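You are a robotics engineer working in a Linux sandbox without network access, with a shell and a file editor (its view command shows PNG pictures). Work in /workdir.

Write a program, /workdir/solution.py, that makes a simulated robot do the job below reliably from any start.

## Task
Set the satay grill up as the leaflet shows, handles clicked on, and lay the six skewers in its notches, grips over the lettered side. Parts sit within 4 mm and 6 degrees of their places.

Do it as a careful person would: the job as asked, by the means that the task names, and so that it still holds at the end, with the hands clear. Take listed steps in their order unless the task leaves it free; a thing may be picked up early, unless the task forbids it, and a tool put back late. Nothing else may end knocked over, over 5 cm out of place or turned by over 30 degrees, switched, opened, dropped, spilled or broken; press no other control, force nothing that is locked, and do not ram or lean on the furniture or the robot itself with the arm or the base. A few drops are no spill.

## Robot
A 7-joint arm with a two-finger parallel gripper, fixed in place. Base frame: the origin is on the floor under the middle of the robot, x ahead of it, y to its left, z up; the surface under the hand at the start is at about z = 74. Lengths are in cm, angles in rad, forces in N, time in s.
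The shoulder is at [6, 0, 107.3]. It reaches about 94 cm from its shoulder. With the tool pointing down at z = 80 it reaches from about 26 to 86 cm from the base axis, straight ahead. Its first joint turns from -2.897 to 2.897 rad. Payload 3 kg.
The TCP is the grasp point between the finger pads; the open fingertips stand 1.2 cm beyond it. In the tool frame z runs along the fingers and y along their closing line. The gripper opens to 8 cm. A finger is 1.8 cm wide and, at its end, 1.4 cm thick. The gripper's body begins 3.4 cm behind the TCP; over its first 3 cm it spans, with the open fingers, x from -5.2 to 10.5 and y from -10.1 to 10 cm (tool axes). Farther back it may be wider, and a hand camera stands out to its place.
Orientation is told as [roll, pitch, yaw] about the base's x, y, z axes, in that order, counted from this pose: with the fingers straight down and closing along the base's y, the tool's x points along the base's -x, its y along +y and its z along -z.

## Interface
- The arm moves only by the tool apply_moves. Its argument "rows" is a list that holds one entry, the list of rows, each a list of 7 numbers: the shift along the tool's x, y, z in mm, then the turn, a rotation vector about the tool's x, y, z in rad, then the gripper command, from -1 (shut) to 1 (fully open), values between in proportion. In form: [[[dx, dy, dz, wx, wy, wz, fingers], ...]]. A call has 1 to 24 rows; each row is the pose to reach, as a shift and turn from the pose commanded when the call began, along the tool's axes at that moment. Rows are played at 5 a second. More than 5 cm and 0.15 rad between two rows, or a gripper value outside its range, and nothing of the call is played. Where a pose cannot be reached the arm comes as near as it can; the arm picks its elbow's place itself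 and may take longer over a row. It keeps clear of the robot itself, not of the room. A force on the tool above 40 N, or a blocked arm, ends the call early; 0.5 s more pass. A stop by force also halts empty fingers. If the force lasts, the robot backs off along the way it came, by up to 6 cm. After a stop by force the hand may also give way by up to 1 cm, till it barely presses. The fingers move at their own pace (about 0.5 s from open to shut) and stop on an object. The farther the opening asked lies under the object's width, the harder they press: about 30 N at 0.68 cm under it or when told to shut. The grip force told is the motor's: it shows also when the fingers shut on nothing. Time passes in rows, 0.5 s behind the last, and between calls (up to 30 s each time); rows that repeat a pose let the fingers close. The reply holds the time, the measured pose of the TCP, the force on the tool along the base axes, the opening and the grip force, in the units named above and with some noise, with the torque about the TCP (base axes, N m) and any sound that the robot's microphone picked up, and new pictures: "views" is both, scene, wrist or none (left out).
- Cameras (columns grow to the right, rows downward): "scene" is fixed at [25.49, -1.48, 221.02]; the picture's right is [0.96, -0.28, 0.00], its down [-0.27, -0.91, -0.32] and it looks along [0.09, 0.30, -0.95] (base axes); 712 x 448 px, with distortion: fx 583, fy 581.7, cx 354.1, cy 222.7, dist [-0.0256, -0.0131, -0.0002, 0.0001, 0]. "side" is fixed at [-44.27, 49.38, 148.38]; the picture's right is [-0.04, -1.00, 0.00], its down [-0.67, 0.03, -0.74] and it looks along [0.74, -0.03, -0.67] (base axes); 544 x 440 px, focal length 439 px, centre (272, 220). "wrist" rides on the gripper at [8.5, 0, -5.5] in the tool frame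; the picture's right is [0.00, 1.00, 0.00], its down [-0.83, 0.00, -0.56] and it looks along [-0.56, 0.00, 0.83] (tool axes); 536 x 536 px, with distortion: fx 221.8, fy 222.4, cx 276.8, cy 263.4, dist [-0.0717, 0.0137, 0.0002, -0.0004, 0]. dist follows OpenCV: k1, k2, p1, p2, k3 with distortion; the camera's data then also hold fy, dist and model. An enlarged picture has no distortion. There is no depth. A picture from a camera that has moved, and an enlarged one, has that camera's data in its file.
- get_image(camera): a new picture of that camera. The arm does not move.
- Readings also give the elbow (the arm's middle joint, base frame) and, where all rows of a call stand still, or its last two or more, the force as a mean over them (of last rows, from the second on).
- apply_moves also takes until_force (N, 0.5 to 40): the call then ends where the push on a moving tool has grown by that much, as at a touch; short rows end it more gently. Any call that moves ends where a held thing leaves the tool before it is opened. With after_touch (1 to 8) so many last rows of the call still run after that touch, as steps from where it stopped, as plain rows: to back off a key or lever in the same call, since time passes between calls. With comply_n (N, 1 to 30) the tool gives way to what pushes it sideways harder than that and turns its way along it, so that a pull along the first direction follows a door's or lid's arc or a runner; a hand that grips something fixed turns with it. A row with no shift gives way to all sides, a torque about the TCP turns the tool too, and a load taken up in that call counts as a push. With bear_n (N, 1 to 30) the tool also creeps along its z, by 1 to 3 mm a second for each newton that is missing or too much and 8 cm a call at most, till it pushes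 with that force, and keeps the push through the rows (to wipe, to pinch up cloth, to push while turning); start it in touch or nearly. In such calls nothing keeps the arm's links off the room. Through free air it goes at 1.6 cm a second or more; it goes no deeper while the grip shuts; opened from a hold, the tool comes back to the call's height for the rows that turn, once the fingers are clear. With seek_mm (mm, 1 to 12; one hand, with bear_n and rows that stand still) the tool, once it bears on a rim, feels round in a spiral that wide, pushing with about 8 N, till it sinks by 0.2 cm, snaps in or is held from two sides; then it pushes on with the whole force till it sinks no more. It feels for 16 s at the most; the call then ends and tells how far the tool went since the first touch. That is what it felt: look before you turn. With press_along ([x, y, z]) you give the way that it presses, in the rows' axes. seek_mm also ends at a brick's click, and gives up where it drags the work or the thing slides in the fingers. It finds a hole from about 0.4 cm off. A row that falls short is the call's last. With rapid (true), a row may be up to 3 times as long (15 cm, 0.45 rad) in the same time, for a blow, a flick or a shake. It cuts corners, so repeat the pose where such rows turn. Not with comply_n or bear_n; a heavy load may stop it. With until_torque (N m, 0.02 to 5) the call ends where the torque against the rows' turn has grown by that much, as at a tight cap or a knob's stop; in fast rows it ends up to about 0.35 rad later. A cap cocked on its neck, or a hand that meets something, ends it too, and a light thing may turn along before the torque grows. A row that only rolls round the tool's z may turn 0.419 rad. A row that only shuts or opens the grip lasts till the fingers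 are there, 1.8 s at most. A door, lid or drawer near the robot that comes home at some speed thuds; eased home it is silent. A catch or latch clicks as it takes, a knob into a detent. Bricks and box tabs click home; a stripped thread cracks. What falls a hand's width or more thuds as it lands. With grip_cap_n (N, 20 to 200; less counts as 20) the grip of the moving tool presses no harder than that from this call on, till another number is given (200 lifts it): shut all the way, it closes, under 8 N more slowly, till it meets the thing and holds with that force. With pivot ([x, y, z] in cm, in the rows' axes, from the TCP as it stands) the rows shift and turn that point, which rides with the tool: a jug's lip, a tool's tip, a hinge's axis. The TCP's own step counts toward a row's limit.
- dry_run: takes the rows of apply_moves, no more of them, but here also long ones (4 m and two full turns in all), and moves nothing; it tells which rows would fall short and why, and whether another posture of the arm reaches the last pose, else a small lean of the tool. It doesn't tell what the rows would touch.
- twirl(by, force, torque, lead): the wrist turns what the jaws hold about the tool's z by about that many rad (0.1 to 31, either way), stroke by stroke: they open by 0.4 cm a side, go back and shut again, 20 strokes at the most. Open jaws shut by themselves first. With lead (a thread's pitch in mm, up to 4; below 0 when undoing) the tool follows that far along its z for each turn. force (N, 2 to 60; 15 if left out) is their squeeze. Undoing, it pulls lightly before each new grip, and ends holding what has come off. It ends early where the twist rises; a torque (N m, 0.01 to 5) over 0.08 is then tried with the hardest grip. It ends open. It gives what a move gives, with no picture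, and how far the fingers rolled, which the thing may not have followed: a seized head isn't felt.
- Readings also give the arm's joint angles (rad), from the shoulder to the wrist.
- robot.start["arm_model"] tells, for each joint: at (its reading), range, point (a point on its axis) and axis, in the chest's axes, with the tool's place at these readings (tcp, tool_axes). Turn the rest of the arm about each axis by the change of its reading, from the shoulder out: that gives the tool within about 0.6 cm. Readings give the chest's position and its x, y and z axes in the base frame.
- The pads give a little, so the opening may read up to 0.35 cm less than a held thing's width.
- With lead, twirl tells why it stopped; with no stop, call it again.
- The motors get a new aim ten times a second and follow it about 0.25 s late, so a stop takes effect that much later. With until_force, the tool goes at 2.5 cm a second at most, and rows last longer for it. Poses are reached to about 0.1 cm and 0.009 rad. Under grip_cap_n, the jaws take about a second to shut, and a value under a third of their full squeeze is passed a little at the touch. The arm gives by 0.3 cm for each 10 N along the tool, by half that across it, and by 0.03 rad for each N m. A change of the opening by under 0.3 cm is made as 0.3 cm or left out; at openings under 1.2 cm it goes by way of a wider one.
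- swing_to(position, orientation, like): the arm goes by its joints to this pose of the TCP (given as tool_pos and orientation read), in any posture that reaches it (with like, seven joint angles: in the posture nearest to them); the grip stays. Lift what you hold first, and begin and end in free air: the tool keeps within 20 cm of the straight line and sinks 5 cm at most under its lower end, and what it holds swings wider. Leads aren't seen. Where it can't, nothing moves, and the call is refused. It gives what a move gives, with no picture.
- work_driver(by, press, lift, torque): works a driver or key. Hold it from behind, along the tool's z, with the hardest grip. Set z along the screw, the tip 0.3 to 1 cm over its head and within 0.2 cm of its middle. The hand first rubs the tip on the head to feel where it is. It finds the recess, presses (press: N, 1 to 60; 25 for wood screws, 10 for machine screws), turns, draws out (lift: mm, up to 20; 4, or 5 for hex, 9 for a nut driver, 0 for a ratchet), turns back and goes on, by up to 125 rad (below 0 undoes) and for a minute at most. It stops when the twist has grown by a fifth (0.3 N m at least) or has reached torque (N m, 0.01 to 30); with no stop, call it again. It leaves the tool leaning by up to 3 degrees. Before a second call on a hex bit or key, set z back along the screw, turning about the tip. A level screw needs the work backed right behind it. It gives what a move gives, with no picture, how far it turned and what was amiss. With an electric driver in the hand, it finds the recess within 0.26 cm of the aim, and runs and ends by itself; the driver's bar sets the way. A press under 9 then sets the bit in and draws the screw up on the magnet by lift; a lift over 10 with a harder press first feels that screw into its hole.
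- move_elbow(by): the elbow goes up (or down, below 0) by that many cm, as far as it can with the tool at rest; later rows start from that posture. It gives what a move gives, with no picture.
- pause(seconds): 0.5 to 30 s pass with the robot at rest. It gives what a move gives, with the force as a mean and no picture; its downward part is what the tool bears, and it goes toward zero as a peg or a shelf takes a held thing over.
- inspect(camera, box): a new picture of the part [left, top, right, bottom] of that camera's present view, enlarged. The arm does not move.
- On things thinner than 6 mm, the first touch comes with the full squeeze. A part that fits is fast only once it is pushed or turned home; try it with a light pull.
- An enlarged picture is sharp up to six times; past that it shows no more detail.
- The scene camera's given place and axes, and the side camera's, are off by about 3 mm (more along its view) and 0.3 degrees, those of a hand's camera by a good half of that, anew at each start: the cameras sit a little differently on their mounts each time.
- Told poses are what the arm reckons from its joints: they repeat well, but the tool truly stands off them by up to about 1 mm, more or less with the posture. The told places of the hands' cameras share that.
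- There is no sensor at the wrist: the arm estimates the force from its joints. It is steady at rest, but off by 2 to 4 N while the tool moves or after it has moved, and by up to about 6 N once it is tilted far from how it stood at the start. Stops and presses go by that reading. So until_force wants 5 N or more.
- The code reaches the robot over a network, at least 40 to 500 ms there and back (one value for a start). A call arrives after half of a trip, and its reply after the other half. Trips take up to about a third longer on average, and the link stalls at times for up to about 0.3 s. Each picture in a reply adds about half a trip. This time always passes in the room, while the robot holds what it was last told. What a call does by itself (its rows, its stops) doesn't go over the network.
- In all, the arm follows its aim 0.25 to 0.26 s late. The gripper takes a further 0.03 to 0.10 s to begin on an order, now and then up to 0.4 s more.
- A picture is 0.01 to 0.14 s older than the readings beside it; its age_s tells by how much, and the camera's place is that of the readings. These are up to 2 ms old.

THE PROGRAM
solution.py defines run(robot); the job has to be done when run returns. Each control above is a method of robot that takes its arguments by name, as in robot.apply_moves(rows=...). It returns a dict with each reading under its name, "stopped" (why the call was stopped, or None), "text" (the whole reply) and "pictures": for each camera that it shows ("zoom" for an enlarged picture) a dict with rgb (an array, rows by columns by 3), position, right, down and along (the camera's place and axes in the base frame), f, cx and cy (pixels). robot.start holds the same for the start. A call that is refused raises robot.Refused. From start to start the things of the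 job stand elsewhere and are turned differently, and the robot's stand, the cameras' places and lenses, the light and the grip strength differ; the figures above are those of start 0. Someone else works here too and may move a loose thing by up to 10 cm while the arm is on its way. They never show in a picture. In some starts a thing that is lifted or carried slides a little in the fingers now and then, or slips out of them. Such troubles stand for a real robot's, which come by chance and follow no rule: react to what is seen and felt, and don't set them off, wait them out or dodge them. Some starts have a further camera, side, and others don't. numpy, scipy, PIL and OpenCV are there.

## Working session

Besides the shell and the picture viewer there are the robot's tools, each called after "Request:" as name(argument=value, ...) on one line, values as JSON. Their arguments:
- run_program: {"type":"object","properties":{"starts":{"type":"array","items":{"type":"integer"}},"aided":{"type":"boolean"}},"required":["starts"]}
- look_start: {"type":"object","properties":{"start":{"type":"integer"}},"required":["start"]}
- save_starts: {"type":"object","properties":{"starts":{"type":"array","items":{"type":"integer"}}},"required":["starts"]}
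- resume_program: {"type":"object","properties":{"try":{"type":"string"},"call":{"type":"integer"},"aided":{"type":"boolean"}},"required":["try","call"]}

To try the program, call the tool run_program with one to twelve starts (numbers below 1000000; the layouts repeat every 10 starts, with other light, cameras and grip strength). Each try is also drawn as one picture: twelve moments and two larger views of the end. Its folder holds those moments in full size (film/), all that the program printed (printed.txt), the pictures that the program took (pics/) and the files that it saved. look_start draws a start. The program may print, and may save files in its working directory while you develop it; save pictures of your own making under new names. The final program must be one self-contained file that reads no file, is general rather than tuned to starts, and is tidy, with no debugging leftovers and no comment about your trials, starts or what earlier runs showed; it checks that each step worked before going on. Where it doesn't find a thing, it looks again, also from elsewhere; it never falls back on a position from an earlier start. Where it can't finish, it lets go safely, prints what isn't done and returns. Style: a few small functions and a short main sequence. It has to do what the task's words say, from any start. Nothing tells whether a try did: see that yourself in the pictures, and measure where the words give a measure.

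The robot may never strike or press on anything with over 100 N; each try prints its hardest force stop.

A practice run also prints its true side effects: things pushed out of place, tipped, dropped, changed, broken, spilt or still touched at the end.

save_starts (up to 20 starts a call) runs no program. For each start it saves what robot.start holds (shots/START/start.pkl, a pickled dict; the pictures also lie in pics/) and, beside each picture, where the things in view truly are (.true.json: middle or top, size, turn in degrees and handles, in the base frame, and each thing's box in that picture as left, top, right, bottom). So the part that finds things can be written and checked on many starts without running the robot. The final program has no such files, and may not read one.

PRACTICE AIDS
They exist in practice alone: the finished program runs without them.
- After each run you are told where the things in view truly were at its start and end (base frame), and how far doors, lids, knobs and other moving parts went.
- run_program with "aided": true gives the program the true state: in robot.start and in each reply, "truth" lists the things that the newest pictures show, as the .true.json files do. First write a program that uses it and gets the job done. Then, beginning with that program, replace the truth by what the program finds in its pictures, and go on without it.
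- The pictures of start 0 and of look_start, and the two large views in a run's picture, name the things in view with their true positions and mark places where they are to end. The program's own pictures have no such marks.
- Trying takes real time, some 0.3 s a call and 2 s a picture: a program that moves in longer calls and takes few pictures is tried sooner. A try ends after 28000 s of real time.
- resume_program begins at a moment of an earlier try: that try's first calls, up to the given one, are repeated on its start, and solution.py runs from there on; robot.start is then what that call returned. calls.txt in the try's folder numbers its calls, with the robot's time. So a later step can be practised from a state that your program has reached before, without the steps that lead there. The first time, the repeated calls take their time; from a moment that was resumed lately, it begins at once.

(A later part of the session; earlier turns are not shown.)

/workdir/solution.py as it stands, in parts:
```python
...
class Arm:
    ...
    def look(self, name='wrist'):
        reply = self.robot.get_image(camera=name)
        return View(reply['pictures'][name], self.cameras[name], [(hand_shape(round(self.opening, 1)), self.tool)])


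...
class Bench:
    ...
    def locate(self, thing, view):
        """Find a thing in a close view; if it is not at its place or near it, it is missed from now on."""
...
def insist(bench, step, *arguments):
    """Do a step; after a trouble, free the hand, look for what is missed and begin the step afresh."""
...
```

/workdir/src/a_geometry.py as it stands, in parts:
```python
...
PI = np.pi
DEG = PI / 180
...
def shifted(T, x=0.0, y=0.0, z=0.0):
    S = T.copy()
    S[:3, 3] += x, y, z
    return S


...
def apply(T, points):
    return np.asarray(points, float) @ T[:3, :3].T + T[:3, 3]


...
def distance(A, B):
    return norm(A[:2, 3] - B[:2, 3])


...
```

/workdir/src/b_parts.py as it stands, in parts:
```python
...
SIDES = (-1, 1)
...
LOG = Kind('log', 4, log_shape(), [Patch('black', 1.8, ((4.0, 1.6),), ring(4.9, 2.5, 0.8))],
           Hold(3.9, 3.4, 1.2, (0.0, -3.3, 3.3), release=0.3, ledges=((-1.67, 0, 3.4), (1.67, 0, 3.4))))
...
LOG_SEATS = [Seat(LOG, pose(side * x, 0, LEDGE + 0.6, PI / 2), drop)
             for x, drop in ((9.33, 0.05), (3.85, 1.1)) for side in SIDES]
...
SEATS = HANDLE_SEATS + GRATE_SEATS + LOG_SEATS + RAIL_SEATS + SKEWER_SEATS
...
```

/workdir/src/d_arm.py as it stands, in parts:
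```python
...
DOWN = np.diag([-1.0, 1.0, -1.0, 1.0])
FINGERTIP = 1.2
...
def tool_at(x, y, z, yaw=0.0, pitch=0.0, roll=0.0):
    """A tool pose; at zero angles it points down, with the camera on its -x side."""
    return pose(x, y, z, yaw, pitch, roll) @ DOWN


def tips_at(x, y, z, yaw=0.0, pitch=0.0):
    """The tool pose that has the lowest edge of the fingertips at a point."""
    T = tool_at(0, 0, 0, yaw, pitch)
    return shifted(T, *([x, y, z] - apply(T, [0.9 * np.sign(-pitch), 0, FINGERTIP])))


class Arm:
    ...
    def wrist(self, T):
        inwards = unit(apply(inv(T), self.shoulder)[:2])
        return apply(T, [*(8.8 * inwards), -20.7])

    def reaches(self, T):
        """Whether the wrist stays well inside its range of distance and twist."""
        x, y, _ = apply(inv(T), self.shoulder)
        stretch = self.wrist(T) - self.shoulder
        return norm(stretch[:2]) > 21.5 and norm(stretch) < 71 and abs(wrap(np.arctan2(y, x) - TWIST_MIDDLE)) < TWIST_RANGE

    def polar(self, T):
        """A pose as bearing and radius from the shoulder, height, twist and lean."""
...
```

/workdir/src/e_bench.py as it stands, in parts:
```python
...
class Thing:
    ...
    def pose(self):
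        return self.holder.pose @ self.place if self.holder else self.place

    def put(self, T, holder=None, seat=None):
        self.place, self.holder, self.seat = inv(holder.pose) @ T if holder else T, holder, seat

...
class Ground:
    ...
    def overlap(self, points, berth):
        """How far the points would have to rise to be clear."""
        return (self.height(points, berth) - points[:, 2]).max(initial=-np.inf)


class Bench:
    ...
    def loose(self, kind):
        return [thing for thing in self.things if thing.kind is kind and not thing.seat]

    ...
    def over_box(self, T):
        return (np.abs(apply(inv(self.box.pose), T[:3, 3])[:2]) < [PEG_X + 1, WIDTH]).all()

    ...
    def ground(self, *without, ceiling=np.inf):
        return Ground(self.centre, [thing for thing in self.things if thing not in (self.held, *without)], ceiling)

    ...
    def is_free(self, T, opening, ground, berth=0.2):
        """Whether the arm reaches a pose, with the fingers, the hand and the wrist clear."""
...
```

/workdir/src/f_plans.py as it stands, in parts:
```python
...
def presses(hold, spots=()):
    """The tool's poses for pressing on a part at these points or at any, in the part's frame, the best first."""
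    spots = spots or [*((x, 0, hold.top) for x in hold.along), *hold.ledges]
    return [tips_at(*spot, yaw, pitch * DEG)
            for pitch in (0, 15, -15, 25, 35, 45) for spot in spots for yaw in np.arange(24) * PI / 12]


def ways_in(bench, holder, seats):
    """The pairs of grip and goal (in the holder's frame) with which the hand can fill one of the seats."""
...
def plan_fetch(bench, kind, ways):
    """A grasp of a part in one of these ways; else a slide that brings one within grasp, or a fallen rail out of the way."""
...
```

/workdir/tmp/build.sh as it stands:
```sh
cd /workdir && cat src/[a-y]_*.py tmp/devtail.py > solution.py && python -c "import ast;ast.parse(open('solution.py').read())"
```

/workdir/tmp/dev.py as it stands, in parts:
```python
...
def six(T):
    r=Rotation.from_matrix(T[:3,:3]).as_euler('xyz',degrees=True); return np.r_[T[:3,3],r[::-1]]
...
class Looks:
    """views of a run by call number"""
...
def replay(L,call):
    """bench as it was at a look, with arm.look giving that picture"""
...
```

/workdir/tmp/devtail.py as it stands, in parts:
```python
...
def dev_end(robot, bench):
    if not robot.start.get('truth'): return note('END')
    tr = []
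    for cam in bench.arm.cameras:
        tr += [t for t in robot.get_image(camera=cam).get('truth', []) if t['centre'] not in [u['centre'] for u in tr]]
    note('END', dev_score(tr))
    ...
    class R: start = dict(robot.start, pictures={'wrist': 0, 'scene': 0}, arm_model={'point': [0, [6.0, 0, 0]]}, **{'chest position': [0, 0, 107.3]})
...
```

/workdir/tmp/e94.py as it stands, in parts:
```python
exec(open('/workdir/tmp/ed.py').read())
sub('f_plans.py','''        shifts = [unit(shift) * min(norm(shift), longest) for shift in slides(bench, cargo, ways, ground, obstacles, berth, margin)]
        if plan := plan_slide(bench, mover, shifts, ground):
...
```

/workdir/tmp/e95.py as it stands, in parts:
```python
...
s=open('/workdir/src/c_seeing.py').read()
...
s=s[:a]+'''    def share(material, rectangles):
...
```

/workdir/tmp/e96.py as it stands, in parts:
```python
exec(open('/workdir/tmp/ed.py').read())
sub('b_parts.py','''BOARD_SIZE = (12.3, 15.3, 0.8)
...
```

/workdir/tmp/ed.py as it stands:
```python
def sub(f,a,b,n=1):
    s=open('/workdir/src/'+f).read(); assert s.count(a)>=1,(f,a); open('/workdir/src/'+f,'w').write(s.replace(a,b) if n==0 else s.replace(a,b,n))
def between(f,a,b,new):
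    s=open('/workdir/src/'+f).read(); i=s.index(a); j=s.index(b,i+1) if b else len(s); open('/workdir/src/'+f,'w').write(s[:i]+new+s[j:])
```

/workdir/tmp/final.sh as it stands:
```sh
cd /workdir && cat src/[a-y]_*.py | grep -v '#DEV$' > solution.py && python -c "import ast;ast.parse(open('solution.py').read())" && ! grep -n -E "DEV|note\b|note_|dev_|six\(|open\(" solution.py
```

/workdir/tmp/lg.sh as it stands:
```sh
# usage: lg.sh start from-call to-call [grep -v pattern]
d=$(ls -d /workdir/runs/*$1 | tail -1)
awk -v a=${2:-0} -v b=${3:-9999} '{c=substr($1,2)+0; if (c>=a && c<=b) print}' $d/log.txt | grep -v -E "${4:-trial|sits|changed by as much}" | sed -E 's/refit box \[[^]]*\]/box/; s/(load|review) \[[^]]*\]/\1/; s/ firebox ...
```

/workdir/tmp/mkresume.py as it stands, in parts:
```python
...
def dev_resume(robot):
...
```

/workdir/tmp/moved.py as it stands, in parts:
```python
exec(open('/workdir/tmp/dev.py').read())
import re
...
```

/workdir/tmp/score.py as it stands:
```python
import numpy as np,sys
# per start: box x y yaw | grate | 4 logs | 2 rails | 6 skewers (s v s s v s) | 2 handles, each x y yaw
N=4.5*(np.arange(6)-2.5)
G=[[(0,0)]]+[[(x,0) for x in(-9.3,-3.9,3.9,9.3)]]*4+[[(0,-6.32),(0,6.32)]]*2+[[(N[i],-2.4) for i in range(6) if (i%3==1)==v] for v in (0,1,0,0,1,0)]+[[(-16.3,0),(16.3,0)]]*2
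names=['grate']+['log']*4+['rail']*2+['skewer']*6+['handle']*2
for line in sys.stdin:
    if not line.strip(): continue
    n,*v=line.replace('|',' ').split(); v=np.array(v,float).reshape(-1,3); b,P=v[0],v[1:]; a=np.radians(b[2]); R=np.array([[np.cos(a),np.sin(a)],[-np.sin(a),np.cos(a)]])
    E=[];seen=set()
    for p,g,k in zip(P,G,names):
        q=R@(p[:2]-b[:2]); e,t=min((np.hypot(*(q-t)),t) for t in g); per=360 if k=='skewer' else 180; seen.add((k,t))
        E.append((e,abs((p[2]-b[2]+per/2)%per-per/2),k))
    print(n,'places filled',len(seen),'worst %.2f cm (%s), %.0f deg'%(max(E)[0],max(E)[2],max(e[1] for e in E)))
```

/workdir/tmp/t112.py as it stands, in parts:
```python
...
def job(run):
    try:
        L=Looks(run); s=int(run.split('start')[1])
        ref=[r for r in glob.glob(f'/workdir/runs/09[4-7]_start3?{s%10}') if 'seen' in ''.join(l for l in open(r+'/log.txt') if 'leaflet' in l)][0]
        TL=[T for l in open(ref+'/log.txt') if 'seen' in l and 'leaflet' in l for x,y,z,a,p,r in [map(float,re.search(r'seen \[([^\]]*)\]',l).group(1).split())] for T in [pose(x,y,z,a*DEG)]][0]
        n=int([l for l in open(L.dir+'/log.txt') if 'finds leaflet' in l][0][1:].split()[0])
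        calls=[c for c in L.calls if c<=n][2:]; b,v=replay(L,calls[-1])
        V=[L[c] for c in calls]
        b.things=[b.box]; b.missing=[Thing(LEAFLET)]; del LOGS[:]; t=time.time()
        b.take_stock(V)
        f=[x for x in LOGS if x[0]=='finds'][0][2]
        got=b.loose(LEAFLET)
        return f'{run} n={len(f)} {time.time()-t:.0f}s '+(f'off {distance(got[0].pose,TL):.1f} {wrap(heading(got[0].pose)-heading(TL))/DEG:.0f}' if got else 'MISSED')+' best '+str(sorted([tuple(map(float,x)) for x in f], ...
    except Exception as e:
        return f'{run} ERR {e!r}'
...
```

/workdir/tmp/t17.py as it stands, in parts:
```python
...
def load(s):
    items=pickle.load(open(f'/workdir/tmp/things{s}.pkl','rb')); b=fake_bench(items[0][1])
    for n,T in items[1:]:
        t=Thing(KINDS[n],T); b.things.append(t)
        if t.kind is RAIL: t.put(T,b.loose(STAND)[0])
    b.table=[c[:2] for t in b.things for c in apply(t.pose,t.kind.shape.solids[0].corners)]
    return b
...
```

```bash
cd /workdir; cat runs/09[0-9]*/log.txt runs/10*/log.txt 2>/dev/null | grep -o -E "reply stopped in row [0-9]+: [^;]*" | sed -E 's/row [0-9]+/row N/; s/[0-9.]+ N/X N/' | cut -c1-110 | sort | uniq -c | sort -rn | head; grep -E "reply stopped" runs/09[0-9]*/log.txt runs/10*/log.txt | grep -v -E "changed by as much|left the tool" | sed -E 's/; the commanded[^[]*//; s/ q \[.*//; s/ off \[[^]]*\]//' | cut -c1-210 | tail -12; cmp solution.py old/final_v5.py && echo final_in_place
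```

```text
    404 reply stopped in row N: the force on the tool changed by as much as was asked
     32 reply stopped in row N: the held thing left the tool
      8 reply stopped in row N: the force on the tool passed its limit at X N (the readings are from after the stop)
runs/095_start346/log.txt:[422 1094s] reply stopped in row 1: the force on the tool passed its limit at 40 N (the readings are from after the stop)[37.79 35.79 85.32 -42.6 -0.52 -174.9] F [-1.1, -0.8, -0.6]
runs/095_start348/log.txt:[33 81s] reply stopped in row 1: the force on the tool passed its limit at 40 N (the readings are from after the stop)[40.65 49.17 76.63 -89.7 0. 179.89] F [-1.1, 1.2, 1.2]
runs/097_start366/log.txt:[284 550s] reply stopped in row 7: the force on the tool passed its limit at 40 N (the readings are from after the stop)[20.32 46.49 75.55 -162.7 -0.11 -179.89] F [-1.8, -0.2, 2.0]
runs/097_start367/log.txt:[82 148s] reply stopped in row 10: the force on the tool passed its limit at 40 N (the readings are from after the stop)[54.77 40.17 85.47 -126.49 0.06 -179.37] F [1.8, 1.1, -0.2]
runs/097_start367/log.txt:[156 288s] reply stopped in row 13: the force on the tool passed its limit at 41 N (the readings are from after the stop)[54.65 40.19 85.42 -126.37 0.17 -179.89] F [-1.1, -1.7, 4.5]
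runs/097_start367/log.txt:[512 850s] reply stopped in row 1: the force on the tool passed its limit at 40 N (the readings are from after the stop)[37.28 44.77 87.03 -36.59 -3.21 179.48] F [-2.4, 1.0, 0.0]
runs/100_start367/log.txt:[80 298s] reply stopped in row 14: the force on the tool passed its limit at 42 N (the readings are from after the stop)[54.78 40.16 85.44 -127.29 0.29 179.83] F [1.3, -0.9, 4.7]
runs/100_start367/log.txt:[99 334s] reply stopped in row 13: the force on the tool passed its limit at 40 N (the readings are from after the stop)[54.84 40.17 85.46 -127.23 0.23 180.] F [0.8, -0.6, 3.7]
final_in_place
```

```bash
cd /workdir; for x in "095_start346 419 423" "095_start348 30 35" "097_start366 281 285" "097_start367 509 513"; do set -- $x; echo "== $1"; W=150 sh tmp/lg.sh $1 $2 $3 "finds|trial|sits|refit box" | head -7; done
```

```text
== 095_start346
[422] reply stopped in row 1: the force on the tool passed its limit at 40 N (the readings are from after the stop) at [37.79 35.79 85.32 -42.6 -0.52 
[422] pinch fallen rail 0.003 1.040 0.000
[423] TROUBLE the fallen rail was not caught
[423] PLAN fallen rail [38.45 36.49 84.33 137.41 0.63 -6.07] grip [0. 0. 1.15 0. 0. 0.] 5.200 None
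== 095_start348
[30] locate [40.58 49.13 74.11 90.38 0.04 -0.12] s=1.00 n=134 err=[-0.1 -0.1 0.1 0.4] handle
[33] reply stopped in row 1: the force on the tool passed its limit at 40 N (the readings are from after the stop) at [40.65 49.17 76.63 -89.7 0. 179.
[33] pinch handle 0.045 3.020 3.800
[34] TROUBLE the handle was not caught
[34] PLAN handle [40.58 49.13 74.11 90.38 0.04 -0.12] grip [0. 0. 2.4 0. 0. 0.] 3.800 None
== 097_start366
[282] locate [29.86 37.71 74.03 137.35 0.07 0.1] s=0.71 n=239 fallen rail
[284] reply stopped in row 7: the force on the tool passed its limit at 40 N (the readings are from after the stop) at [20.32 46.49 75.55 -162.7 -0.11
== 097_start367
[512] reply stopped in row 1: the force on the tool passed its limit at 40 N (the readings are from after the stop) at [37.28 44.77 87.03 -36.59 -3.21
```

Request:
run_program(starts=[432,436])

```text
start 432: the program ran to its end; ended at 850 s after 560 calls; force stops 0; side effects: none; picture: runs/110_start432/film.png
truly, at the start (base frame, cm): grill firebox middle [46.8, 34.4, 79.1], turned -51.0 degrees; fire grate middle [28.2, 53.8, 76.2], turned 49.0 degrees; charcoal log middle [5.3, 55.6, 75.7], turned -61.0 degrees; charcoal log middle [43.1, 79.4, 75.7], turned -140.0 degrees; charcoal log middle [37.4, 74.4, 75.7], turned -138.0 degrees; charcoal log middle [58.0, 48.3, 75.7], turned 3.0 degrees; notched rail middle [37.1, 17.5, 76.3], turned -50.0 degrees; notched rail middle [40.5, 20.3, 76.3], turned -50.0 degrees; shrimp skewer middle [58.3, -5.4, 75.1], turned -142.0 degrees; vegetable skewer middle [75.6, 11.9, 75.6], turned 40.0 degrees; shrimp skewer middle [63.8, 2.1, 75.5], turned 40.0 degrees; shrimp skewer middle [67.7, 5.4, 75.5], turned 40.0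 degrees; vegetable skewer middle [72.3, 37.4, 74.8], turned -136.0 degrees; shrimp skewer middle [71.7, 8.6, 75.5], turned 40.0 degrees; grill handle middle [16.0, 39.3, 75.2], turned 79.0 degrees; grill handle middle [17.9, 60.5, 75.2], turned 118.0 degrees
truly, at the end (base frame, cm): grill firebox middle [46.9, 34.4, 79.1], turned -51.0 degrees; fire grate middle [47.0, 34.3, 80.4], turned -52.0 degrees; charcoal log middle [40.9, 41.5, 80.5], turned 127.0 degrees; charcoal log middle [49.2, 31.2, 80.5], turned 129.0 degrees; charcoal log middle [44.5, 37.4, 80.5], turned 129.0 degrees; charcoal log middle [52.9, 27.0, 80.5], turned 128.0 degrees; notched rail middle [41.9, 30.3, 84.0], turned -51.0 degrees; notched rail middle [51.8, 38.3, 84.0], turned -51.0 degrees; shrimp skewer middle [52.0, 24.0, 85.0], turned -52.0 degrees; vegetable skewer middle [40.9, 38.1, 85.0], turned -52.0 degrees; shrimp skewer middle [38.0, 41.6, 85.0], turned -51.0 degrees; shrimp skewer middle [43.7, 34.7, 85.0], turned -52.0 degrees; vegetable skewer middle [49.2, 27.5, 85.0], turned -52.0 degrees; shrimp skewer middle [46.5, 31.1, 85.0], turned -51.0 degrees; grill handle middle [36.7, 47.1, 81.7], turned -51.0 degrees; grill handle middle [57.0, 21.6, 81.7], turned 129.0 degrees

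start 436: the program ran to its end; ended at 320 s after 205 calls; force stops 0; side effects: none; picture: runs/110_start436/film.png
truly, at the start (base frame, cm): grill firebox middle [41.5, 40.5, 79.1], turned -42.0 degrees; fire grate middle [22.1, 59.9, 76.2], turned 45.0 degrees; charcoal log middle [3.5, 70.9, 75.7], turned -31.0 degrees; charcoal log middle [16.2, 75.3, 75.7], turned -101.0 degrees; charcoal log middle [37.6, 74.4, 75.7], turned -124.0 degrees; charcoal log middle [25.2, 83.9, 75.7], turned 138.0 degrees; notched rail middle [26.3, 30.0, 76.3], turned -47.0 degrees; notched rail middle [29.5, 33.0, 76.3], turned -47.0 degrees; shrimp skewer middle [50.6, 1.2, 75.2], turned 38.0 degrees; vegetable skewer middle [67.2, 19.7, 75.6], turned 47.0 degrees; shrimp skewer middle [56.7, 8.5, 75.5], turned 47.0 degrees; shrimp skewer middle [60.2, 12.2, 75.5], turned 47.0 degrees; vegetable skewer middle [62.1, 40.7, 74.8], turned -116.0 degrees; shrimp skewer middle [63.7, 16.0, 75.5], turned 47.0 degrees; grill handle middle [2.3, 54.5, 75.2], turned 54.0 degrees; grill handle middle [10.6, 44.1, 75.2], turned 67.0 degrees
truly, at the end (base frame, cm): grill firebox middle [41.5, 40.5, 79.1], turned -42.0 degrees; fire grate middle [41.5, 40.5, 80.4], turned -43.0 degrees; charcoal log middle [34.5, 46.7, 80.5], turned -43.0 degrees; charcoal log middle [48.3, 34.2, 80.5], turned 137.0 degrees; charcoal log middle [41.4, 82.6, 75.7], turned -128.0 degrees; charcoal log middle [38.6, 43.1, 80.5], turned 138.0 degrees; notched rail middle [26.3, 30.0, 76.3], turned -47.0 degrees; notched rail middle [29.5, 33.0, 76.3], turned -47.0 degrees; shrimp skewer middle [50.6, 1.2, 75.2], turned 38.0 degrees; vegetable skewer middle [67.2, 19.7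, 75.6], turned 47.0 degrees; shrimp skewer middle [56.7, 8.5, 75.5], turned 47.0 degrees; shrimp skewer middle [60.2, 12.2, 75.5], turned 47.0 degrees; vegetable skewer middle [62.1, 40.7, 74.8], turned -116.0 degrees; shrimp skewer middle [63.7, 16.0, 75.5], turned 47.0 degrees; grill handle middle [53.5, 29.5, 81.7], turned -43.0 degrees; grill handle middle [29.4, 51.5, 81.7], turned -42.0 degrees
Trying again: no log can be reached
Trying again: no log can be reached
Trying again: no log can be reached
Trying again: no log can be reached
Trying again: no log can be reached
Trying again: no log can be reached
Trying again: no log can be reached
Trying again: no log can be reached
Trying again: no log can be reached
Stopped: no log can be reached. Not in place: log, rail, rail, vegetable skewer, shrimp skewer, shrimp skewer, vegetable skewer, shrimp skewer, shrimp skewer
```

View /workdir/runs/110_start436/film.png

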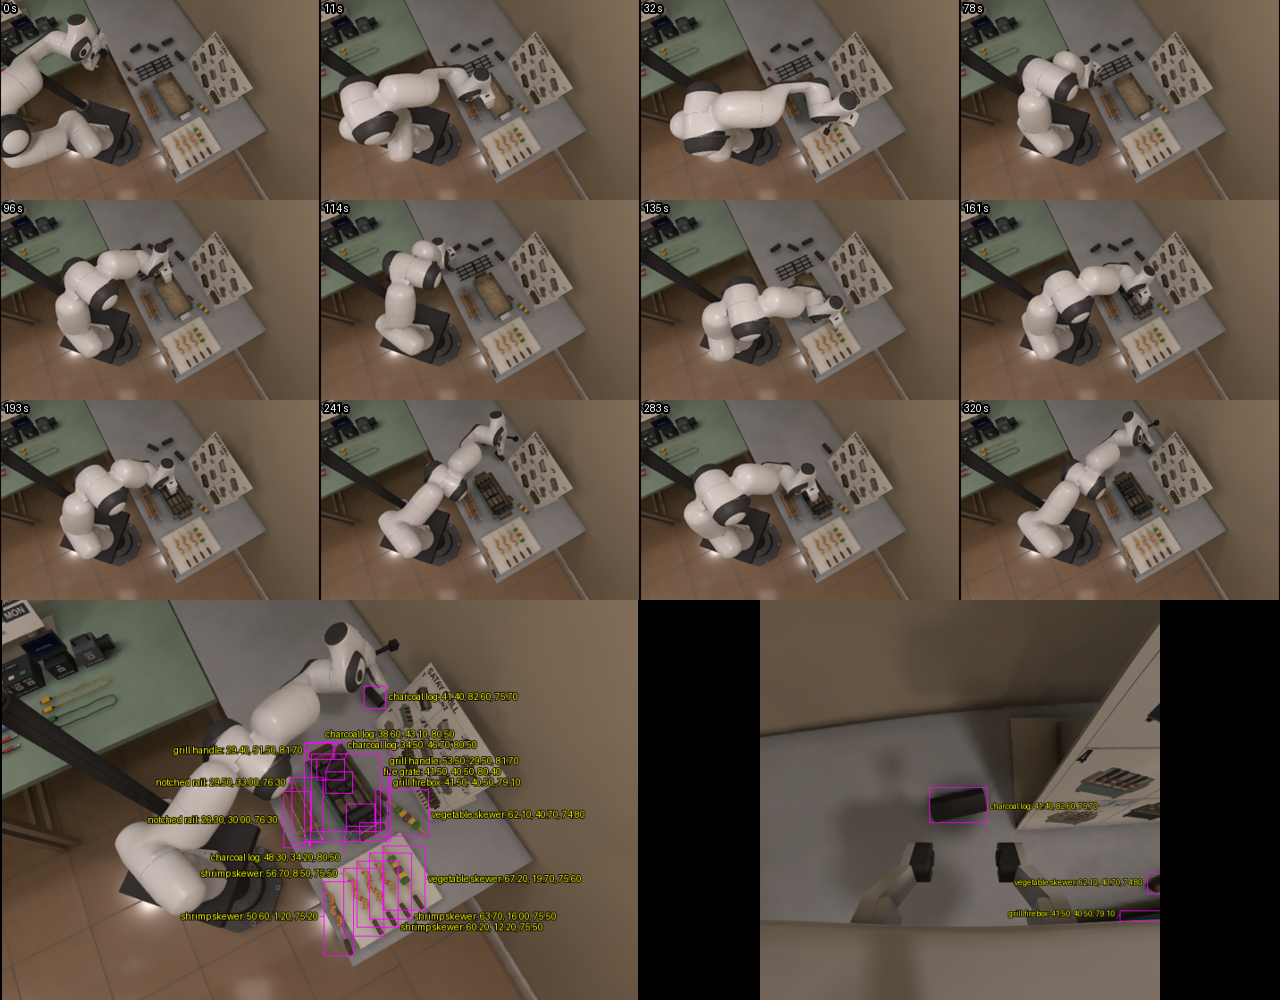

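```bash
cd /workdir; python tmp/score.py <<EOF
432 46.9 34.4 -51|47.0 34.3 -52|40.9 41.5 127|49.2 31.2 129|44.5 37.4 129|52.9 27.0 128|41.9 30.3 -51|51.8 38.3 -51|52.0 24.0 -52|40.9 38.1 -52|38.0 41.6 -51|43.7 34.7 -52|49.2 27.5 -52|46.5 31.1 -51|36.7 47.1 -51|57.0 21.6 129
EOF
tail -22 runs/110_start436/calls.txt | tr '\n' ';'; echo; grep -h "seen.*leaflet" runs/103_start406/log.txt | cut -c1-120; grep -h "PLAN log" runs/103_start406/log.txt | cut -c1-150
```

```text
432 places filled 15 worst 0.23 cm (log), 2 deg
184 280.3 s apply_moves;185 280.4 s get_image;186 281.6 s apply_moves;187 281.7 s get_image;188 282.7 s apply_moves;189 283.5 s apply_moves;190 284.3 s apply_moves;191 287.7 s apply_moves;192 287.8 s get_image;193 288.8 s apply_moves;194 289.6 s apply_moves;195 290.4 s apply_moves;196 291.4 s apply_moves;197 292.8 s apply_moves;198 293.8 s apply_moves;199 295.4 s apply_moves;200 295.5 s get_image;201 301.9 s apply_moves;202 303.4 s apply_moves;203 304.2 s apply_moves;204 304.3 s get_image;205 319.7 s apply_moves;
[26 39s] seen [58.6 57.13 74.12 -49.24 -0.34 0.01] s=0.87 n=175 leaflet
[110 170s] PLAN log [3.67 71.01 74.06 59.15 -0.01 0.03] grip [0. 0. 2.4 0. 0. 0.] 5.500 None
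[134 201s] PLAN log [16.3 75.3 74.1 168.84 0.07 -0.02] grip [0. 0. 2.4 0. 0. 0.] 5.500 None
[154 230s] PLAN log [37.75 74.65 74.1 145.94 0.15 -0.09] grip [-0.4 -0.4 4.79 45. 15. 0.] 0.000 [-3.6 -1.75]
[164 248s] PLAN log [34.07 72.74 74.09 146.13 0.18 -0.14] grip [-3.3 0. 2.4 0. 0. 0.] 5.500 None
[190 276s] PLAN log [25.37 84.02 74.1 48.01 0.17 0.] grip [-2.82 0.28 4.79 -150. 15. 0.] 0.000 [-3.71 -5.94]
[200 298s] PLAN log [21.58 77.97 74.09 47.18 0.13 0.05] grip [-3.3 0. 2.4 0. 0. 0.] 5.500 None
[218 332s] PLAN log [50.42 55.22 74.06 11.18 -0.05 -0.02] grip [3.3 0. 2.4 0. 0. 0.] 5.500 None
```

```bash
cd /workdir; cat tmp/moved.py | cut -c1-220; cat > tmp/t113.py <<'EOF'
exec(open('/workdir/tmp/dev.py').read())
note=lambda *a:None
L=Looks('103_start406'); b,v=replay(L,[c for c in L.calls if c<190][-1])
log=b.loose(LOG)[0]; b.things=[t for t in b.things if t.kind is not LOG or t.seat or t is log]
log.put(pose(41.4,82.6,74.05,-38*DEG)); g=b.ground(log)
P=presses(LOG.hold); print('now: reach',sum(b.arm.reaches(log.pose@G) for G in P),'free',sum(b.is_free(log.pose@G,0,g) for G in P))
def tips(x,y,z,yaw,pitch,spin):
    T=tool_at(0,0,0,yaw,pitch)@pose(yaw=spin); c=apply(T,[[a,e,FINGERTIP] for a in(-.9,.9) for e in(-1.4,1.4)])
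    return shifted(T,*([x,y,z]-c[np.argmin(c[:,2])]))
for spin in (0,20,-20,40,-40,60,-60,90,-90):
    ok=[(x,y,p,a*15,round(float(norm(b.arm.wrist(T)-b.arm.shoulder)),1)) for x in(-3.3,-1.67,0,1.67,3.3) for y in(0,-0.6) for p in(35,45,55) for a in range(24)
        for T in [log.pose@tips(x,y,3.4,a*15*DEG,p*DEG,spin*DEG)] if b.is_free(T,0,g)]
    print(spin,len(ok),sorted(ok,key=lambda o:o[-1])[:4])
EOF
python tmp/t113.py
```

```text
exec(open('/workdir/tmp/dev.py').read())
import re
for d in sorted(glob.glob(f'/workdir/runs/{sys.argv[1]}_start*')):
    plan=None; out=[]
    for l in open(d+'/log.txt'):
        m=re.match(r'\[(\d+) \d+s\] PLAN ([a-z ]+) \[([^\]]*)\]',l)
        if m: plan=(m.group(2),np.array(m.group(3).split(),float)); continue
        m=re.match(r'\[(\d+) \d+s\] locate \[([^\]]*)\] s=(\S+) n=\d+ (?:err=\[.*\] )?(?:tilt=\d+ )?([a-z ]+)$',l.strip())
        if m and plan and m.group(4)==plan[0]:
            p=np.array(m.group(2).split(),float); dd=norm(p[:2]-plan[1][:2])
            if dd>1.2 or float(m.group(3))<0.5: out.append(f'{m.group(1)}:{plan[0]} d={dd:.1f} a={p[3]-plan[1][3]:.0f} s={m.group(3)}')
            plan=(plan[0],p)
    print(d.split('/')[-1],out)
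now: reach 2 free 0
0 7 [(3.3, -0.6, 45, 255, 70.3), (0, -0.6, 55, 255, 70.5), (1.67, 0, 55, 255, 70.6), (1.67, -0.6, 45, 255, 70.7)]
20 2 [(3.3, -0.6, 45, 270, 70.8), (3.3, -0.6, 55, 255, 70.9)]
-20 4 [(1.67, -0.6, 55, 255, 70.3), (3.3, -0.6, 45, 255, 70.7), (0, -0.6, 55, 255, 70.8), (1.67, 0, 55, 255, 70.9)]
40 2 [(3.3, -0.6, 55, 255, 70.7), (3.3, -0.6, 45, 270, 70.8)]
-40 1 [(1.67, -0.6, 55, 255, 70.6)]
60 0 []
-60 0 []
90 2 [(1.67, -0.6, 45, 270, 70.8), (3.3, -0.6, 45, 255, 70.8)]
-90 1 [(1.67, -0.6, 45, 300, 70.8)]
```

```bash
cd /workdir; cat > tmp/t114.py <<'EOF'
exec(open('/workdir/tmp/dev.py').read())
note=lambda *a:None
L=Looks('103_start406'); b,v=replay(L,[c for c in L.calls if c<190][-1])
log=b.loose(LOG)[0]; b.things=[t for t in b.things if t.kind is not LOG or t.seat or t is log or b.over_box(t.pose)]
for t in b.things:
    if t.holder is b.box: t.seat=min((s for s in SEATS if s.kind is t.kind),key=lambda s:distance(s.place,t.place))
ways=ways_in(b,b.box,LOG_SEATS[-1:]); base=LOG.hold
def P(pitches,n=24):
    def presses(hold, spots=()):
        spots = spots or [*((x, 0, hold.top) for x in hold.along), *hold.ledges]
        return [tips_at(*spot, yaw, pitch * DEG) for pitch in pitches for spot in spots for yaw in np.arange(n) * 2*PI / n]
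    return presses
edge=replace(base,ledges=base.ledges+tuple(itertools.product((0,-3.3,3.3),(-0.5,0.5),[3.4])))
old=(0,15,-15,25,35,45)
V={'old':(P(old),base),'55':(P(old+(55,)),base),'55+edge':(P(old+(55,)),edge),'52+edge36':(P(old+(52,),36),edge)}
log.put(pose(41.4,82.6,74.05,-38*DEG))
for k,(presses,LOG.hold) in V.items():
    t=time.time()
    try: p=plan_fetch(b,LOG,ways); print(k,six(p.grip@DOWN),p.shift,round(float(norm(b.arm.wrist(p.tool)-b.arm.shoulder)),1),f'{time.time()-t:.0f}s')
    except Trouble as e: print(k,e,f'{time.time()-t:.0f}s')
rng=np.random.default_rng(1); R={k:[] for k in V}; X=[]
while len(X)<120:
    x0,y0,a=[(37.6,74.4,-34),(25.2,83.9,48)][len(X)%2]; d=rng.uniform(5,10); c=rng.uniform(0,2*PI)
    log.put(pose(x0+d*np.cos(c),y0+d*np.sin(c),74.05,(a+rng.uniform(-15,15))*DEG)); g=b.ground(log)
    if g.overlap(apply(log.pose,LOG.shape.skin),0.4)>0.3: continue
    X.append(b.arm.polar(log.pose)[1])
    for k,(presses,LOG.hold) in V.items():
        R[k].append(any(b.is_free(log.pose@G,0,g) for G in presses(LOG.hold)))
X=np.array(X)
for k,r in R.items(): r=np.array(r); print(k,'no press',(~r).sum(),'of',len(r),'radii',np.sort(X[~r]).round(0).astype(int).tolist())
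EOF
python tmp/t114.py
```

```text
old [-3.3  0.   2.4  0.   0.   0. ] None 42.2 0s
55 [-3.3  0.   2.4  0.   0.   0. ] None 42.2 0s
55+edge [-3.3  0.   2.4  0.   0.   0. ] None 42.2 0s
52+edge36 [-3.3  0.   2.4  0.   0.   0. ] None 42.2 0s
old no press 13 of 120 radii [89, 90, 90, 90, 92, 93, 94, 94, 94, 94, 94, 95, 96]
55 no press 12 of 120 radii [89, 90, 90, 90, 93, 94, 94, 94, 94, 94, 95, 96]
55+edge no press 9 of 120 radii [90, 93, 94, 94, 94, 94, 94, 95, 96]
52+edge36 no press 9 of 120 radii [90, 93, 94, 94, 94, 94, 94, 95, 96]
```

```bash
cd /workdir; cat > tmp/e97.py <<'EOF'
exec(open('/workdir/tmp/ed.py').read())
sub('f_plans.py','''    """The tool's poses for pressing on a part at these points or at any, in the part's frame, the best first."""
''','''    """The tool's poses for pressing on a part at these points or at any, in the part's frame, the best first.

    The last ones, leaning far and a little beside the points, are for a part at the very end of the arm's reach.
    """
''')
sub('f_plans.py','''    return [tips_at(*spot, yaw, pitch * DEG)
            for pitch in (0, 15, -15, 25, 35, 45) for spot in spots for yaw in np.arange(24) * PI / 12]
''','''    leans = [(pitch, 0) for pitch in (0, 15, -15, 25, 35, 45, 55)] + [(pitch, side) for pitch in (45, 55) for side in SIDES]
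    return [tips_at(x, y + side * hold.width / 8, z, yaw, pitch * DEG)
            for pitch, side in leans for x, y, z in spots for yaw in np.arange(24) * PI / 12]
''')
EOF
python tmp/e97.py; cat > tmp/t115.py <<'EOF'
exec(open('/workdir/tmp/dev.py').read())
note=lambda *a:None
L=Looks('103_start406'); b,v=replay(L,[c for c in L.calls if c<190][-1])
log=[t for t in b.loose(LOG) if not t.holder][0]; b.things=[t for t in b.things if t.kind is not LOG or t is log]
ways=ways_in(b,b.box,LOG_SEATS[-1:])
for dx,dy in ((0,0),(.3,0),(0,.3),(-.3,0),(.3,.3),(.5,.5)):
    log.put(pose(41.4+dx,82.6+dy,74.05,-38*DEG)); t=time.time()
    try: p=plan_fetch(b,LOG,ways); print(six(p.grip@DOWN),p.shift,round(float(norm(b.arm.wrist(p.tool)-b.arm.shoulder)),1),f'{time.time()-t:.0f}s')
    except Trouble as e: print(e,f'{time.time()-t:.0f}s')
EOF
python tmp/t115.py
```

```text
[   1.55   -0.94    4.83 -105.     55.      0.  ] [-15.76  -6.37] 70.8 0s
[   1.55   -0.94    4.83 -105.     55.      0.  ] [-15.76  -6.37] 70.9 0s
no log can be reached 1s
[   3.25   -0.69    4.88 -105.     45.      0.  ] [-15.76  -6.37] 71.0 0s
no log can be reached 1s
no log can be reached 1s
```

```bash
cd /workdir; python - <<'EOF'
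import pickle,numpy as np
from scipy.spatial.transform import Rotation as R
m=pickle.load(open('shots/0/start.pkl','rb'))['arm_model']; P,A=np.array(m['point']),np.array(m['axis'])
def near(i,j):
    t=np.linalg.lstsq(np.c_[A[i],-A[j]],P[j]-P[i],rcond=None)[0]; return P[i]+t[0]*A[i]
S,W=near(0,1),near(4,5); E=P[3]+A[3]*((S-P[3])@A[3])
d=[(round(float(np.linalg.norm(E+R.from_rotvec(A[3]*(q-m['at'][3])).apply(W-E)-S)),2),round(float(q),2)) for q in np.linspace(*m['range'][3],60)]
print(S,m['range'][3],d[:12])
EOF
cp -r src old/src_v16; sh tmp/build.sh
```

```text
[6. 0. 0.] [0.10472, 3.03687] [(70.77, 0.1), (71.07, 0.15), (71.33, 0.2), (71.54, 0.25), (71.7, 0.3), (71.83, 0.35), (71.9, 0.4), (71.94, 0.45), (71.93, 0.5), (71.88, 0.55), (71.78, 0.6), (71.64, 0.65)]
```

Request:
run_program(starts=[436], aided=true)

```text
start 436: the program ran to its end; ended at 766 s after 570 calls; force stops 0; side effects: none; picture: runs/111_start436/film.png
truly, at the start (base frame, cm): grill firebox middle [41.5, 40.5, 79.1], turned -42.0 degrees; fire grate middle [22.1, 59.9, 76.2], turned 45.0 degrees; charcoal log middle [3.5, 70.9, 75.7], turned -31.0 degrees; charcoal log middle [16.2, 75.3, 75.7], turned -101.0 degrees; charcoal log middle [37.6, 74.4, 75.7], turned -124.0 degrees; charcoal log middle [25.2, 83.9, 75.7], turned 138.0 degrees; notched rail middle [26.3, 30.0, 76.3], turned -47.0 degrees; notched rail middle [29.5, 33.0, 76.3], turned -47.0 degrees; shrimp skewer middle [50.6, 1.2, 75.2], turned 38.0 degrees; vegetable skewer middle [67.2, 19.7, 75.6], turned 47.0 degrees; shrimp skewer middle [56.7, 8.5, 75.5], turned 47.0 degrees; shrimp skewer middle [60.2, 12.2, 75.5], turned 47.0 degrees; vegetable skewer middle [62.1, 40.7, 74.8],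 turned -116.0 degrees; shrimp skewer middle [63.7, 16.0, 75.5], turned 47.0 degrees; grill handle middle [2.3, 54.5, 75.2], turned 54.0 degrees; grill handle middle [10.6, 44.1, 75.2], turned 67.0 degrees
truly, at the end (base frame, cm): grill firebox middle [41.5, 40.5, 79.1], turned -42.0 degrees; fire grate middle [41.5, 40.6, 80.4], turned -42.0 degrees; charcoal log middle [34.5, 46.8, 80.5], turned -43.0 degrees; charcoal log middle [48.4, 34.3, 80.5], turned 137.0 degrees; charcoal log middle [38.6, 43.1, 80.5], turned 138.0 degrees; charcoal log middle [44.2, 38.0, 80.5], turned 138.0 degrees; notched rail middle [37.2, 35.9, 84.0], turned -42.0 degrees; notched rail middle [45.7, 45.3, 84.0], turned -42.0 degrees; shrimp skewer middle [31.7, 46.5, 85.0], turned -42.0 degrees; vegetable skewer middle [34.8, 43.3, 85.0], turned -43.0 degrees; shrimp skewer middle [38.1, 40.3, 85.0], turned -43.0 degrees; shrimp skewer middle [41.4, 37.2, 85.0], turned -42.0 degrees; vegetable skewer middle [44.9, 34.3, 85.0], turned -42.0 degrees; shrimp skewer middle [48.1, 31.2, 85.0], turned -42.0 degrees; grill handle middle [53.5, 29.6, 81.7], turned -42.0 degrees; grill handle middle [29.4, 51.5, 81.7], turned -43.0 degrees
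```

```bash
cd /workdir; cp old/final_v5.py solution.py; grep -E "PLAN log|TROUBLE|END|locate.* log|reply" runs/111_start436/log.txt | sed -E 's/: the force on the tool changed[^[]*/ force /' | awk -F'[][ ]' '$2>150 && $2<260 || /END/' | cut -c1-200 | tail -28
```

```text
[160 236s] PLAN log [37.66 74.63 73.98 145.96 0.06 -0.03] grip [-0.4 -0.4 4.79 45. 15. 0.] 0.000 [-3.6 -1.75]
[163 243s] locate [37.51 74.46 74. 146.07 0.01 -0.02] s=0.67 n=158 err=[-0.1 0. 0. 0.1] log
[165 244s] locate [37.5 74.43 74. 145.78 0.02 -0.03] s=0.84 n=115 err=[-0.1 0. 0. -0.2] log
[167 250s] reply stopped in row 18 force [38.11 74.61 78.77 10.81 -14.9 -179.89] off [0.27 -0.06 -0.73 0. -0. -0.] F [0.9, -1.6, 3.1] q [1.07 1.24 0.27 0.87 -0.58 0.96 -1.88]
[170 254s] PLAN log [33.97 72.64 74. 145.78 0.02 -0.03] grip [-3.3 0. 2.4 0. 0. 0.] 5.500 None
[173 258s] locate [34.01 72.63 74. 146.06 0.05 -0.02] s=0.79 n=179 err=[-0.1 0. 0. 0.1] log
[175 259s] locate [33.95 72.67 74. 146.04 0.05 0.01] s=0.79 n=179 err=[-0.2 0. 0. 0.] log
[198 286s] PLAN log [25.34 83.92 73.98 47.86 0.09 -0.02] grip [-2.76 0.14 4.79 -165. 15. 0.] 0.000 [-2.64 -6.48]
[202 295s] locate [25.21 83.91 73.97 47.29 0.06 -0.02] s=0.83 n=158 err=[0. 0. 0. -0.7] log
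[204 297s] locate [25.19 83.87 73.97 47.25 0.04 -0.02] s=0.81 n=158 err=[0. 0. 0. -0.8] log
[206 303s] reply stopped in row 18 force [23.25 82. 78.83 62.2 -14.61 -179.77] off [0.29 0.01 -0.82 0. -0.01 0.] F [-0.9, -0.2, 2.0] q [1.18 1.34 0.44 0.75 -0.62 0.89 -2.64]
[209 308s] PLAN log [22.54 77.4 73.97 47.25 0.04 -0.02] grip [-3.3 0. 2.4 0. 0. 0.] 5.500 None
[212 316s] locate [22.5 77.56 73.96 47.28 0.08 -0.03] s=0.87 n=179 err=[-0.1 -0.1 0. -0.7] log
[214 318s] locate [22.5 77.55 74. 47.23 0.09 0.01] s=0.79 n=179 err=[-0.1 -0.1 0. -0.8] log
[567 765s] END worst 0.31 shri-11 [0. 0.3 0.] a0 t0
```

```bash
cd /workdir; cat > tmp/exp8.py <<'EOF'
def run(robot):
    b = dev_resume(robot); b.arm.asked_opening = 4
    log, = b.loose(LOG); log.put(pose(41.3, 82.4, 74, -38 * DEG))
    b.locate(log, b.arm.look())
    try:
        insist(b, fill, LOG_SEATS)
    except Trouble as t:
        print('Stopped', t)
    dev_end(robot, b)
EOF
python tmp/mkresume.py 111_start436 202 tmp/exp8.py; tail -3 solution.py
```

```text
    except Trouble as t:
        print('Stopped', t)
    dev_end(robot, b)
```

Request:
resume_program(try="110_start436", call=204, aided=true)

```text
start 436: the program ran to its end; ended at 396 s after 58 calls; force stops 0; side effects: none; picture: runs/112_start436/film.png
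truly, at the start (base frame, cm): grill firebox middle [41.5, 40.5, 79.1], turned -42.0 degrees; fire grate middle [22.1, 59.9, 76.2], turned 45.0 degrees; charcoal log middle [3.5, 70.9, 75.7], turned -31.0 degrees; charcoal log middle [16.2, 75.3, 75.7], turned -101.0 degrees; charcoal log middle [37.6, 74.4, 75.7], turned -124.0 degrees; charcoal log middle [25.2, 83.9, 75.7], turned 138.0 degrees; notched rail middle [26.3, 30.0, 76.3], turned -47.0 degrees; notched rail middle [29.5, 33.0, 76.3], turned -47.0 degrees; shrimp skewer middle [50.6, 1.2, 75.2], turned 38.0 degrees; vegetable skewer middle [67.2, 19.7, 75.6], turned 47.0 degrees; shrimp skewer middle [56.7, 8.5, 75.5], turned 47.0 degrees; shrimp skewer middle [60.2, 12.2, 75.5], turned 47.0 degrees; vegetable skewer middle [62.1, 40.7, 74.8], turned -116.0 degrees; shrimp skewer middle [63.7, 16.0, 75.5], turned 47.0 degrees; grill handle middle [2.3, 54.5, 75.2], turned 54.0 degrees; grill handle middle [10.6, 44.1, 75.2], turned 67.0 degrees
truly, at the end (base frame, cm): grill firebox middle [41.5, 40.5, 79.1], turned -42.0 degrees; fire grate middle [41.5, 40.5, 80.4], turned -43.0 degrees; charcoal log middle [34.5, 46.7, 80.5], turned -43.0 degrees; charcoal log middle [48.3, 34.2, 80.5], turned 137.0 degrees; charcoal log middle [44.3, 37.9, 80.5], turned 138.0 degrees; charcoal log middle [38.6, 43.1, 80.5], turned 138.0 degrees; notched rail middle [26.3, 30.0, 76.3], turned -47.0 degrees; notched rail middle [29.5, 33.0, 76.3], turned -47.0 degrees; shrimp skewer middle [50.6, 1.2, 75.2], turned 38.0 degrees; vegetable skewer middle [67.2, 19.7, 75.6], turned 47.0 degrees; shrimp skewer middle [56.7, 8.5, 75.5], turned 47.0 degrees; shrimp skewer middle [60.2, 12.2, 75.5], turned 47.0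 degrees; vegetable skewer middle [62.1, 40.7, 74.8], turned -116.0 degrees; shrimp skewer middle [63.7, 16.0, 75.5], turned 47.0 degrees; grill handle middle [53.5, 29.5, 81.7], turned -43.0 degrees; grill handle middle [29.4, 51.5, 81.7], turned -42.0 degrees
Trying again: the log is not where it was
```

```bash
cd /workdir; cp old/final_v5.py solution.py; grep -E "PLAN log|TROUBLE|locate.* log|reply|review" runs/112_start436/log.txt | sed -E 's/: the force on the tool changed[^[]*/ force /' | cut -c1-200 | head -24
```

```text
[1 0s] locate [41.42 82.55 73.99 -38.15 -0.02 0.02] s=0.90 n=158 err=[0. 0. 0. -0.2] log
[1 0s] PLAN log [41.42 82.55 73.99 -38.15 -0.02 0.02] grip [1.55 -0.94 4.83 -105. 55. 0.] 0.000 [-15.78 -6.33]
[3 308s] locate [41.31 82.58 73.99 -38.22 0. 0.] s=0.86 n=114 err=[-0.1 -0.1 0. -0.2] log
[5 309s] locate [41.32 82.53 73.99 -38.21 0. 0.01] s=0.87 n=104 err=[0. -0.1 0. -0.2] log
[7 314s] reply stopped in row 18 force [41.9 81.02 78.8 36.47 -54.72 179.89] off [0.69 -0.18 -0.39 -0.01 -0.01 0.] F [1.2, 1.3, 2.9] q [1.27 1.43 -0.26 0.71 -0.97 0.37 -1.63]
[11 324s] PLAN log [25.56 76.14 73.99 -38.21 0. 0.01] grip [3.3 0. 2.4 180. 0. 0.] 5.500 None
[13 328s] locate [25.63 76.22 73.99 -38.25 0. 0.01] s=0.00 n=179 err=[-8. -13.7 0. -0.2] tilt=60 log
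[13 328s] TROUBLE the log is not where it was
[20 344s] PLAN log [40.44 81.91 73.99 141.65 -0.02 -0.11] grip [0. 0.21 4.88 90. 45. 0.] 0.000 [-13.94 -5.54]
[23 349s] locate [40.32 82.03 73.99 141.73 -0.02 -0.14] s=0.73 n=126 err=[0. -0.1 0. -0.3] tilt=60 log
[25 351s] locate [40.29 81.99 74.01 141.74 0. -0.01] s=0.74 n=100 err=[0. -0.2 0. -0.3] tilt=60 log
[27 356s] reply stopped in row 18 force [40.14 81.94 78.85 51.83 -44.81 180.] off [0.59 -0.09 -0.48 0. -0. -0.] F [0.1, 1.2, 2.2] q [1.24 1.42 -0.17 0.77 -0.41 0.23 -2.4]
[31 366s] PLAN log [26.38 76.47 74.01 141.74 0. -0.01] grip [-3.3 0. 2.4 0. 0. 0.] 5.500 None
[33 370s] locate [26.57 76.85 74. 142.04 0.03 0.] s=0.81 n=179 err=[-0.1 0. 0. 0.] tilt=60 log
[35 371s] locate [26.52 76.91 73.99 142.01 0.07 0.02] s=0.82 n=179 err=[-0.1 0. 0. 0.] tilt=60 log
[55 396s] review [48.16 34.14 78.85 46.75 -0.05 -0.01] s=0.93 n=143 err=[0.1 -0.1 0. -0.2] log off [-0.11 0.03 0. -0.6 -0.05 -0.01]
[55 396s] review [38.5 43.09 78.85 47.2 -0.03 0.01] s=0.82 n=179 err=[0.1 -0.1 0. -0.8] log off [-0.07 0.02 0. -0.15 -0.04 0.01]
[55 396s] review [34.41 46.75 78.85 46.62 -0.01 0.03] s=0.88 n=142 err=[0. 0.1 0. -0.4] log off [-0.15 0.02 0. -0.72 -0.01 0.03]
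[55 396s] review [44.17 37.85 78.85 47.26 -0.02 -0.02] s=0.80 n=179 err=[0.1 -0.1 0. -0.7] tilt=60 log off [-0.09 0. 0. -0.08 -0.02 -0.02]
```

```bash
cd /workdir; sh tmp/final.sh; echo rc=$?; awk 'length>130{print FNR": "length}' solution.py; cp solution.py old/final_v6.py; diff old/final_v5.py old/final_v6.py
```

```text
rc=0
1310c1310,1313
<     """The tool's poses for pressing on a part at these points or at any, in the part's frame, the best first."""
---
>     """The tool's poses for pressing on a part at these points or at any, in the part's frame, the best first.
> 
>     The last ones, leaning far and a little beside the points, are for a part at the very end of the arm's reach.
>     """
1312,1313c1315,1317
<     return [tips_at(*spot, yaw, pitch * DEG)
<             for pitch in (0, 15, -15, 25, 35, 45) for spot in spots for yaw in np.arange(24) * PI / 12]
---
>     leans = [(pitch, 0) for pitch in (0, 15, -15, 25, 35, 45, 55)] + [(pitch, side) for pitch in (45, 55) for side in SIDES]
>     return [tips_at(x, y + side * hold.width / 8, z, yaw, pitch * DEG)
>             for pitch, side in leans for x, y, z in spots for yaw in np.arange(24) * PI / 12]
```

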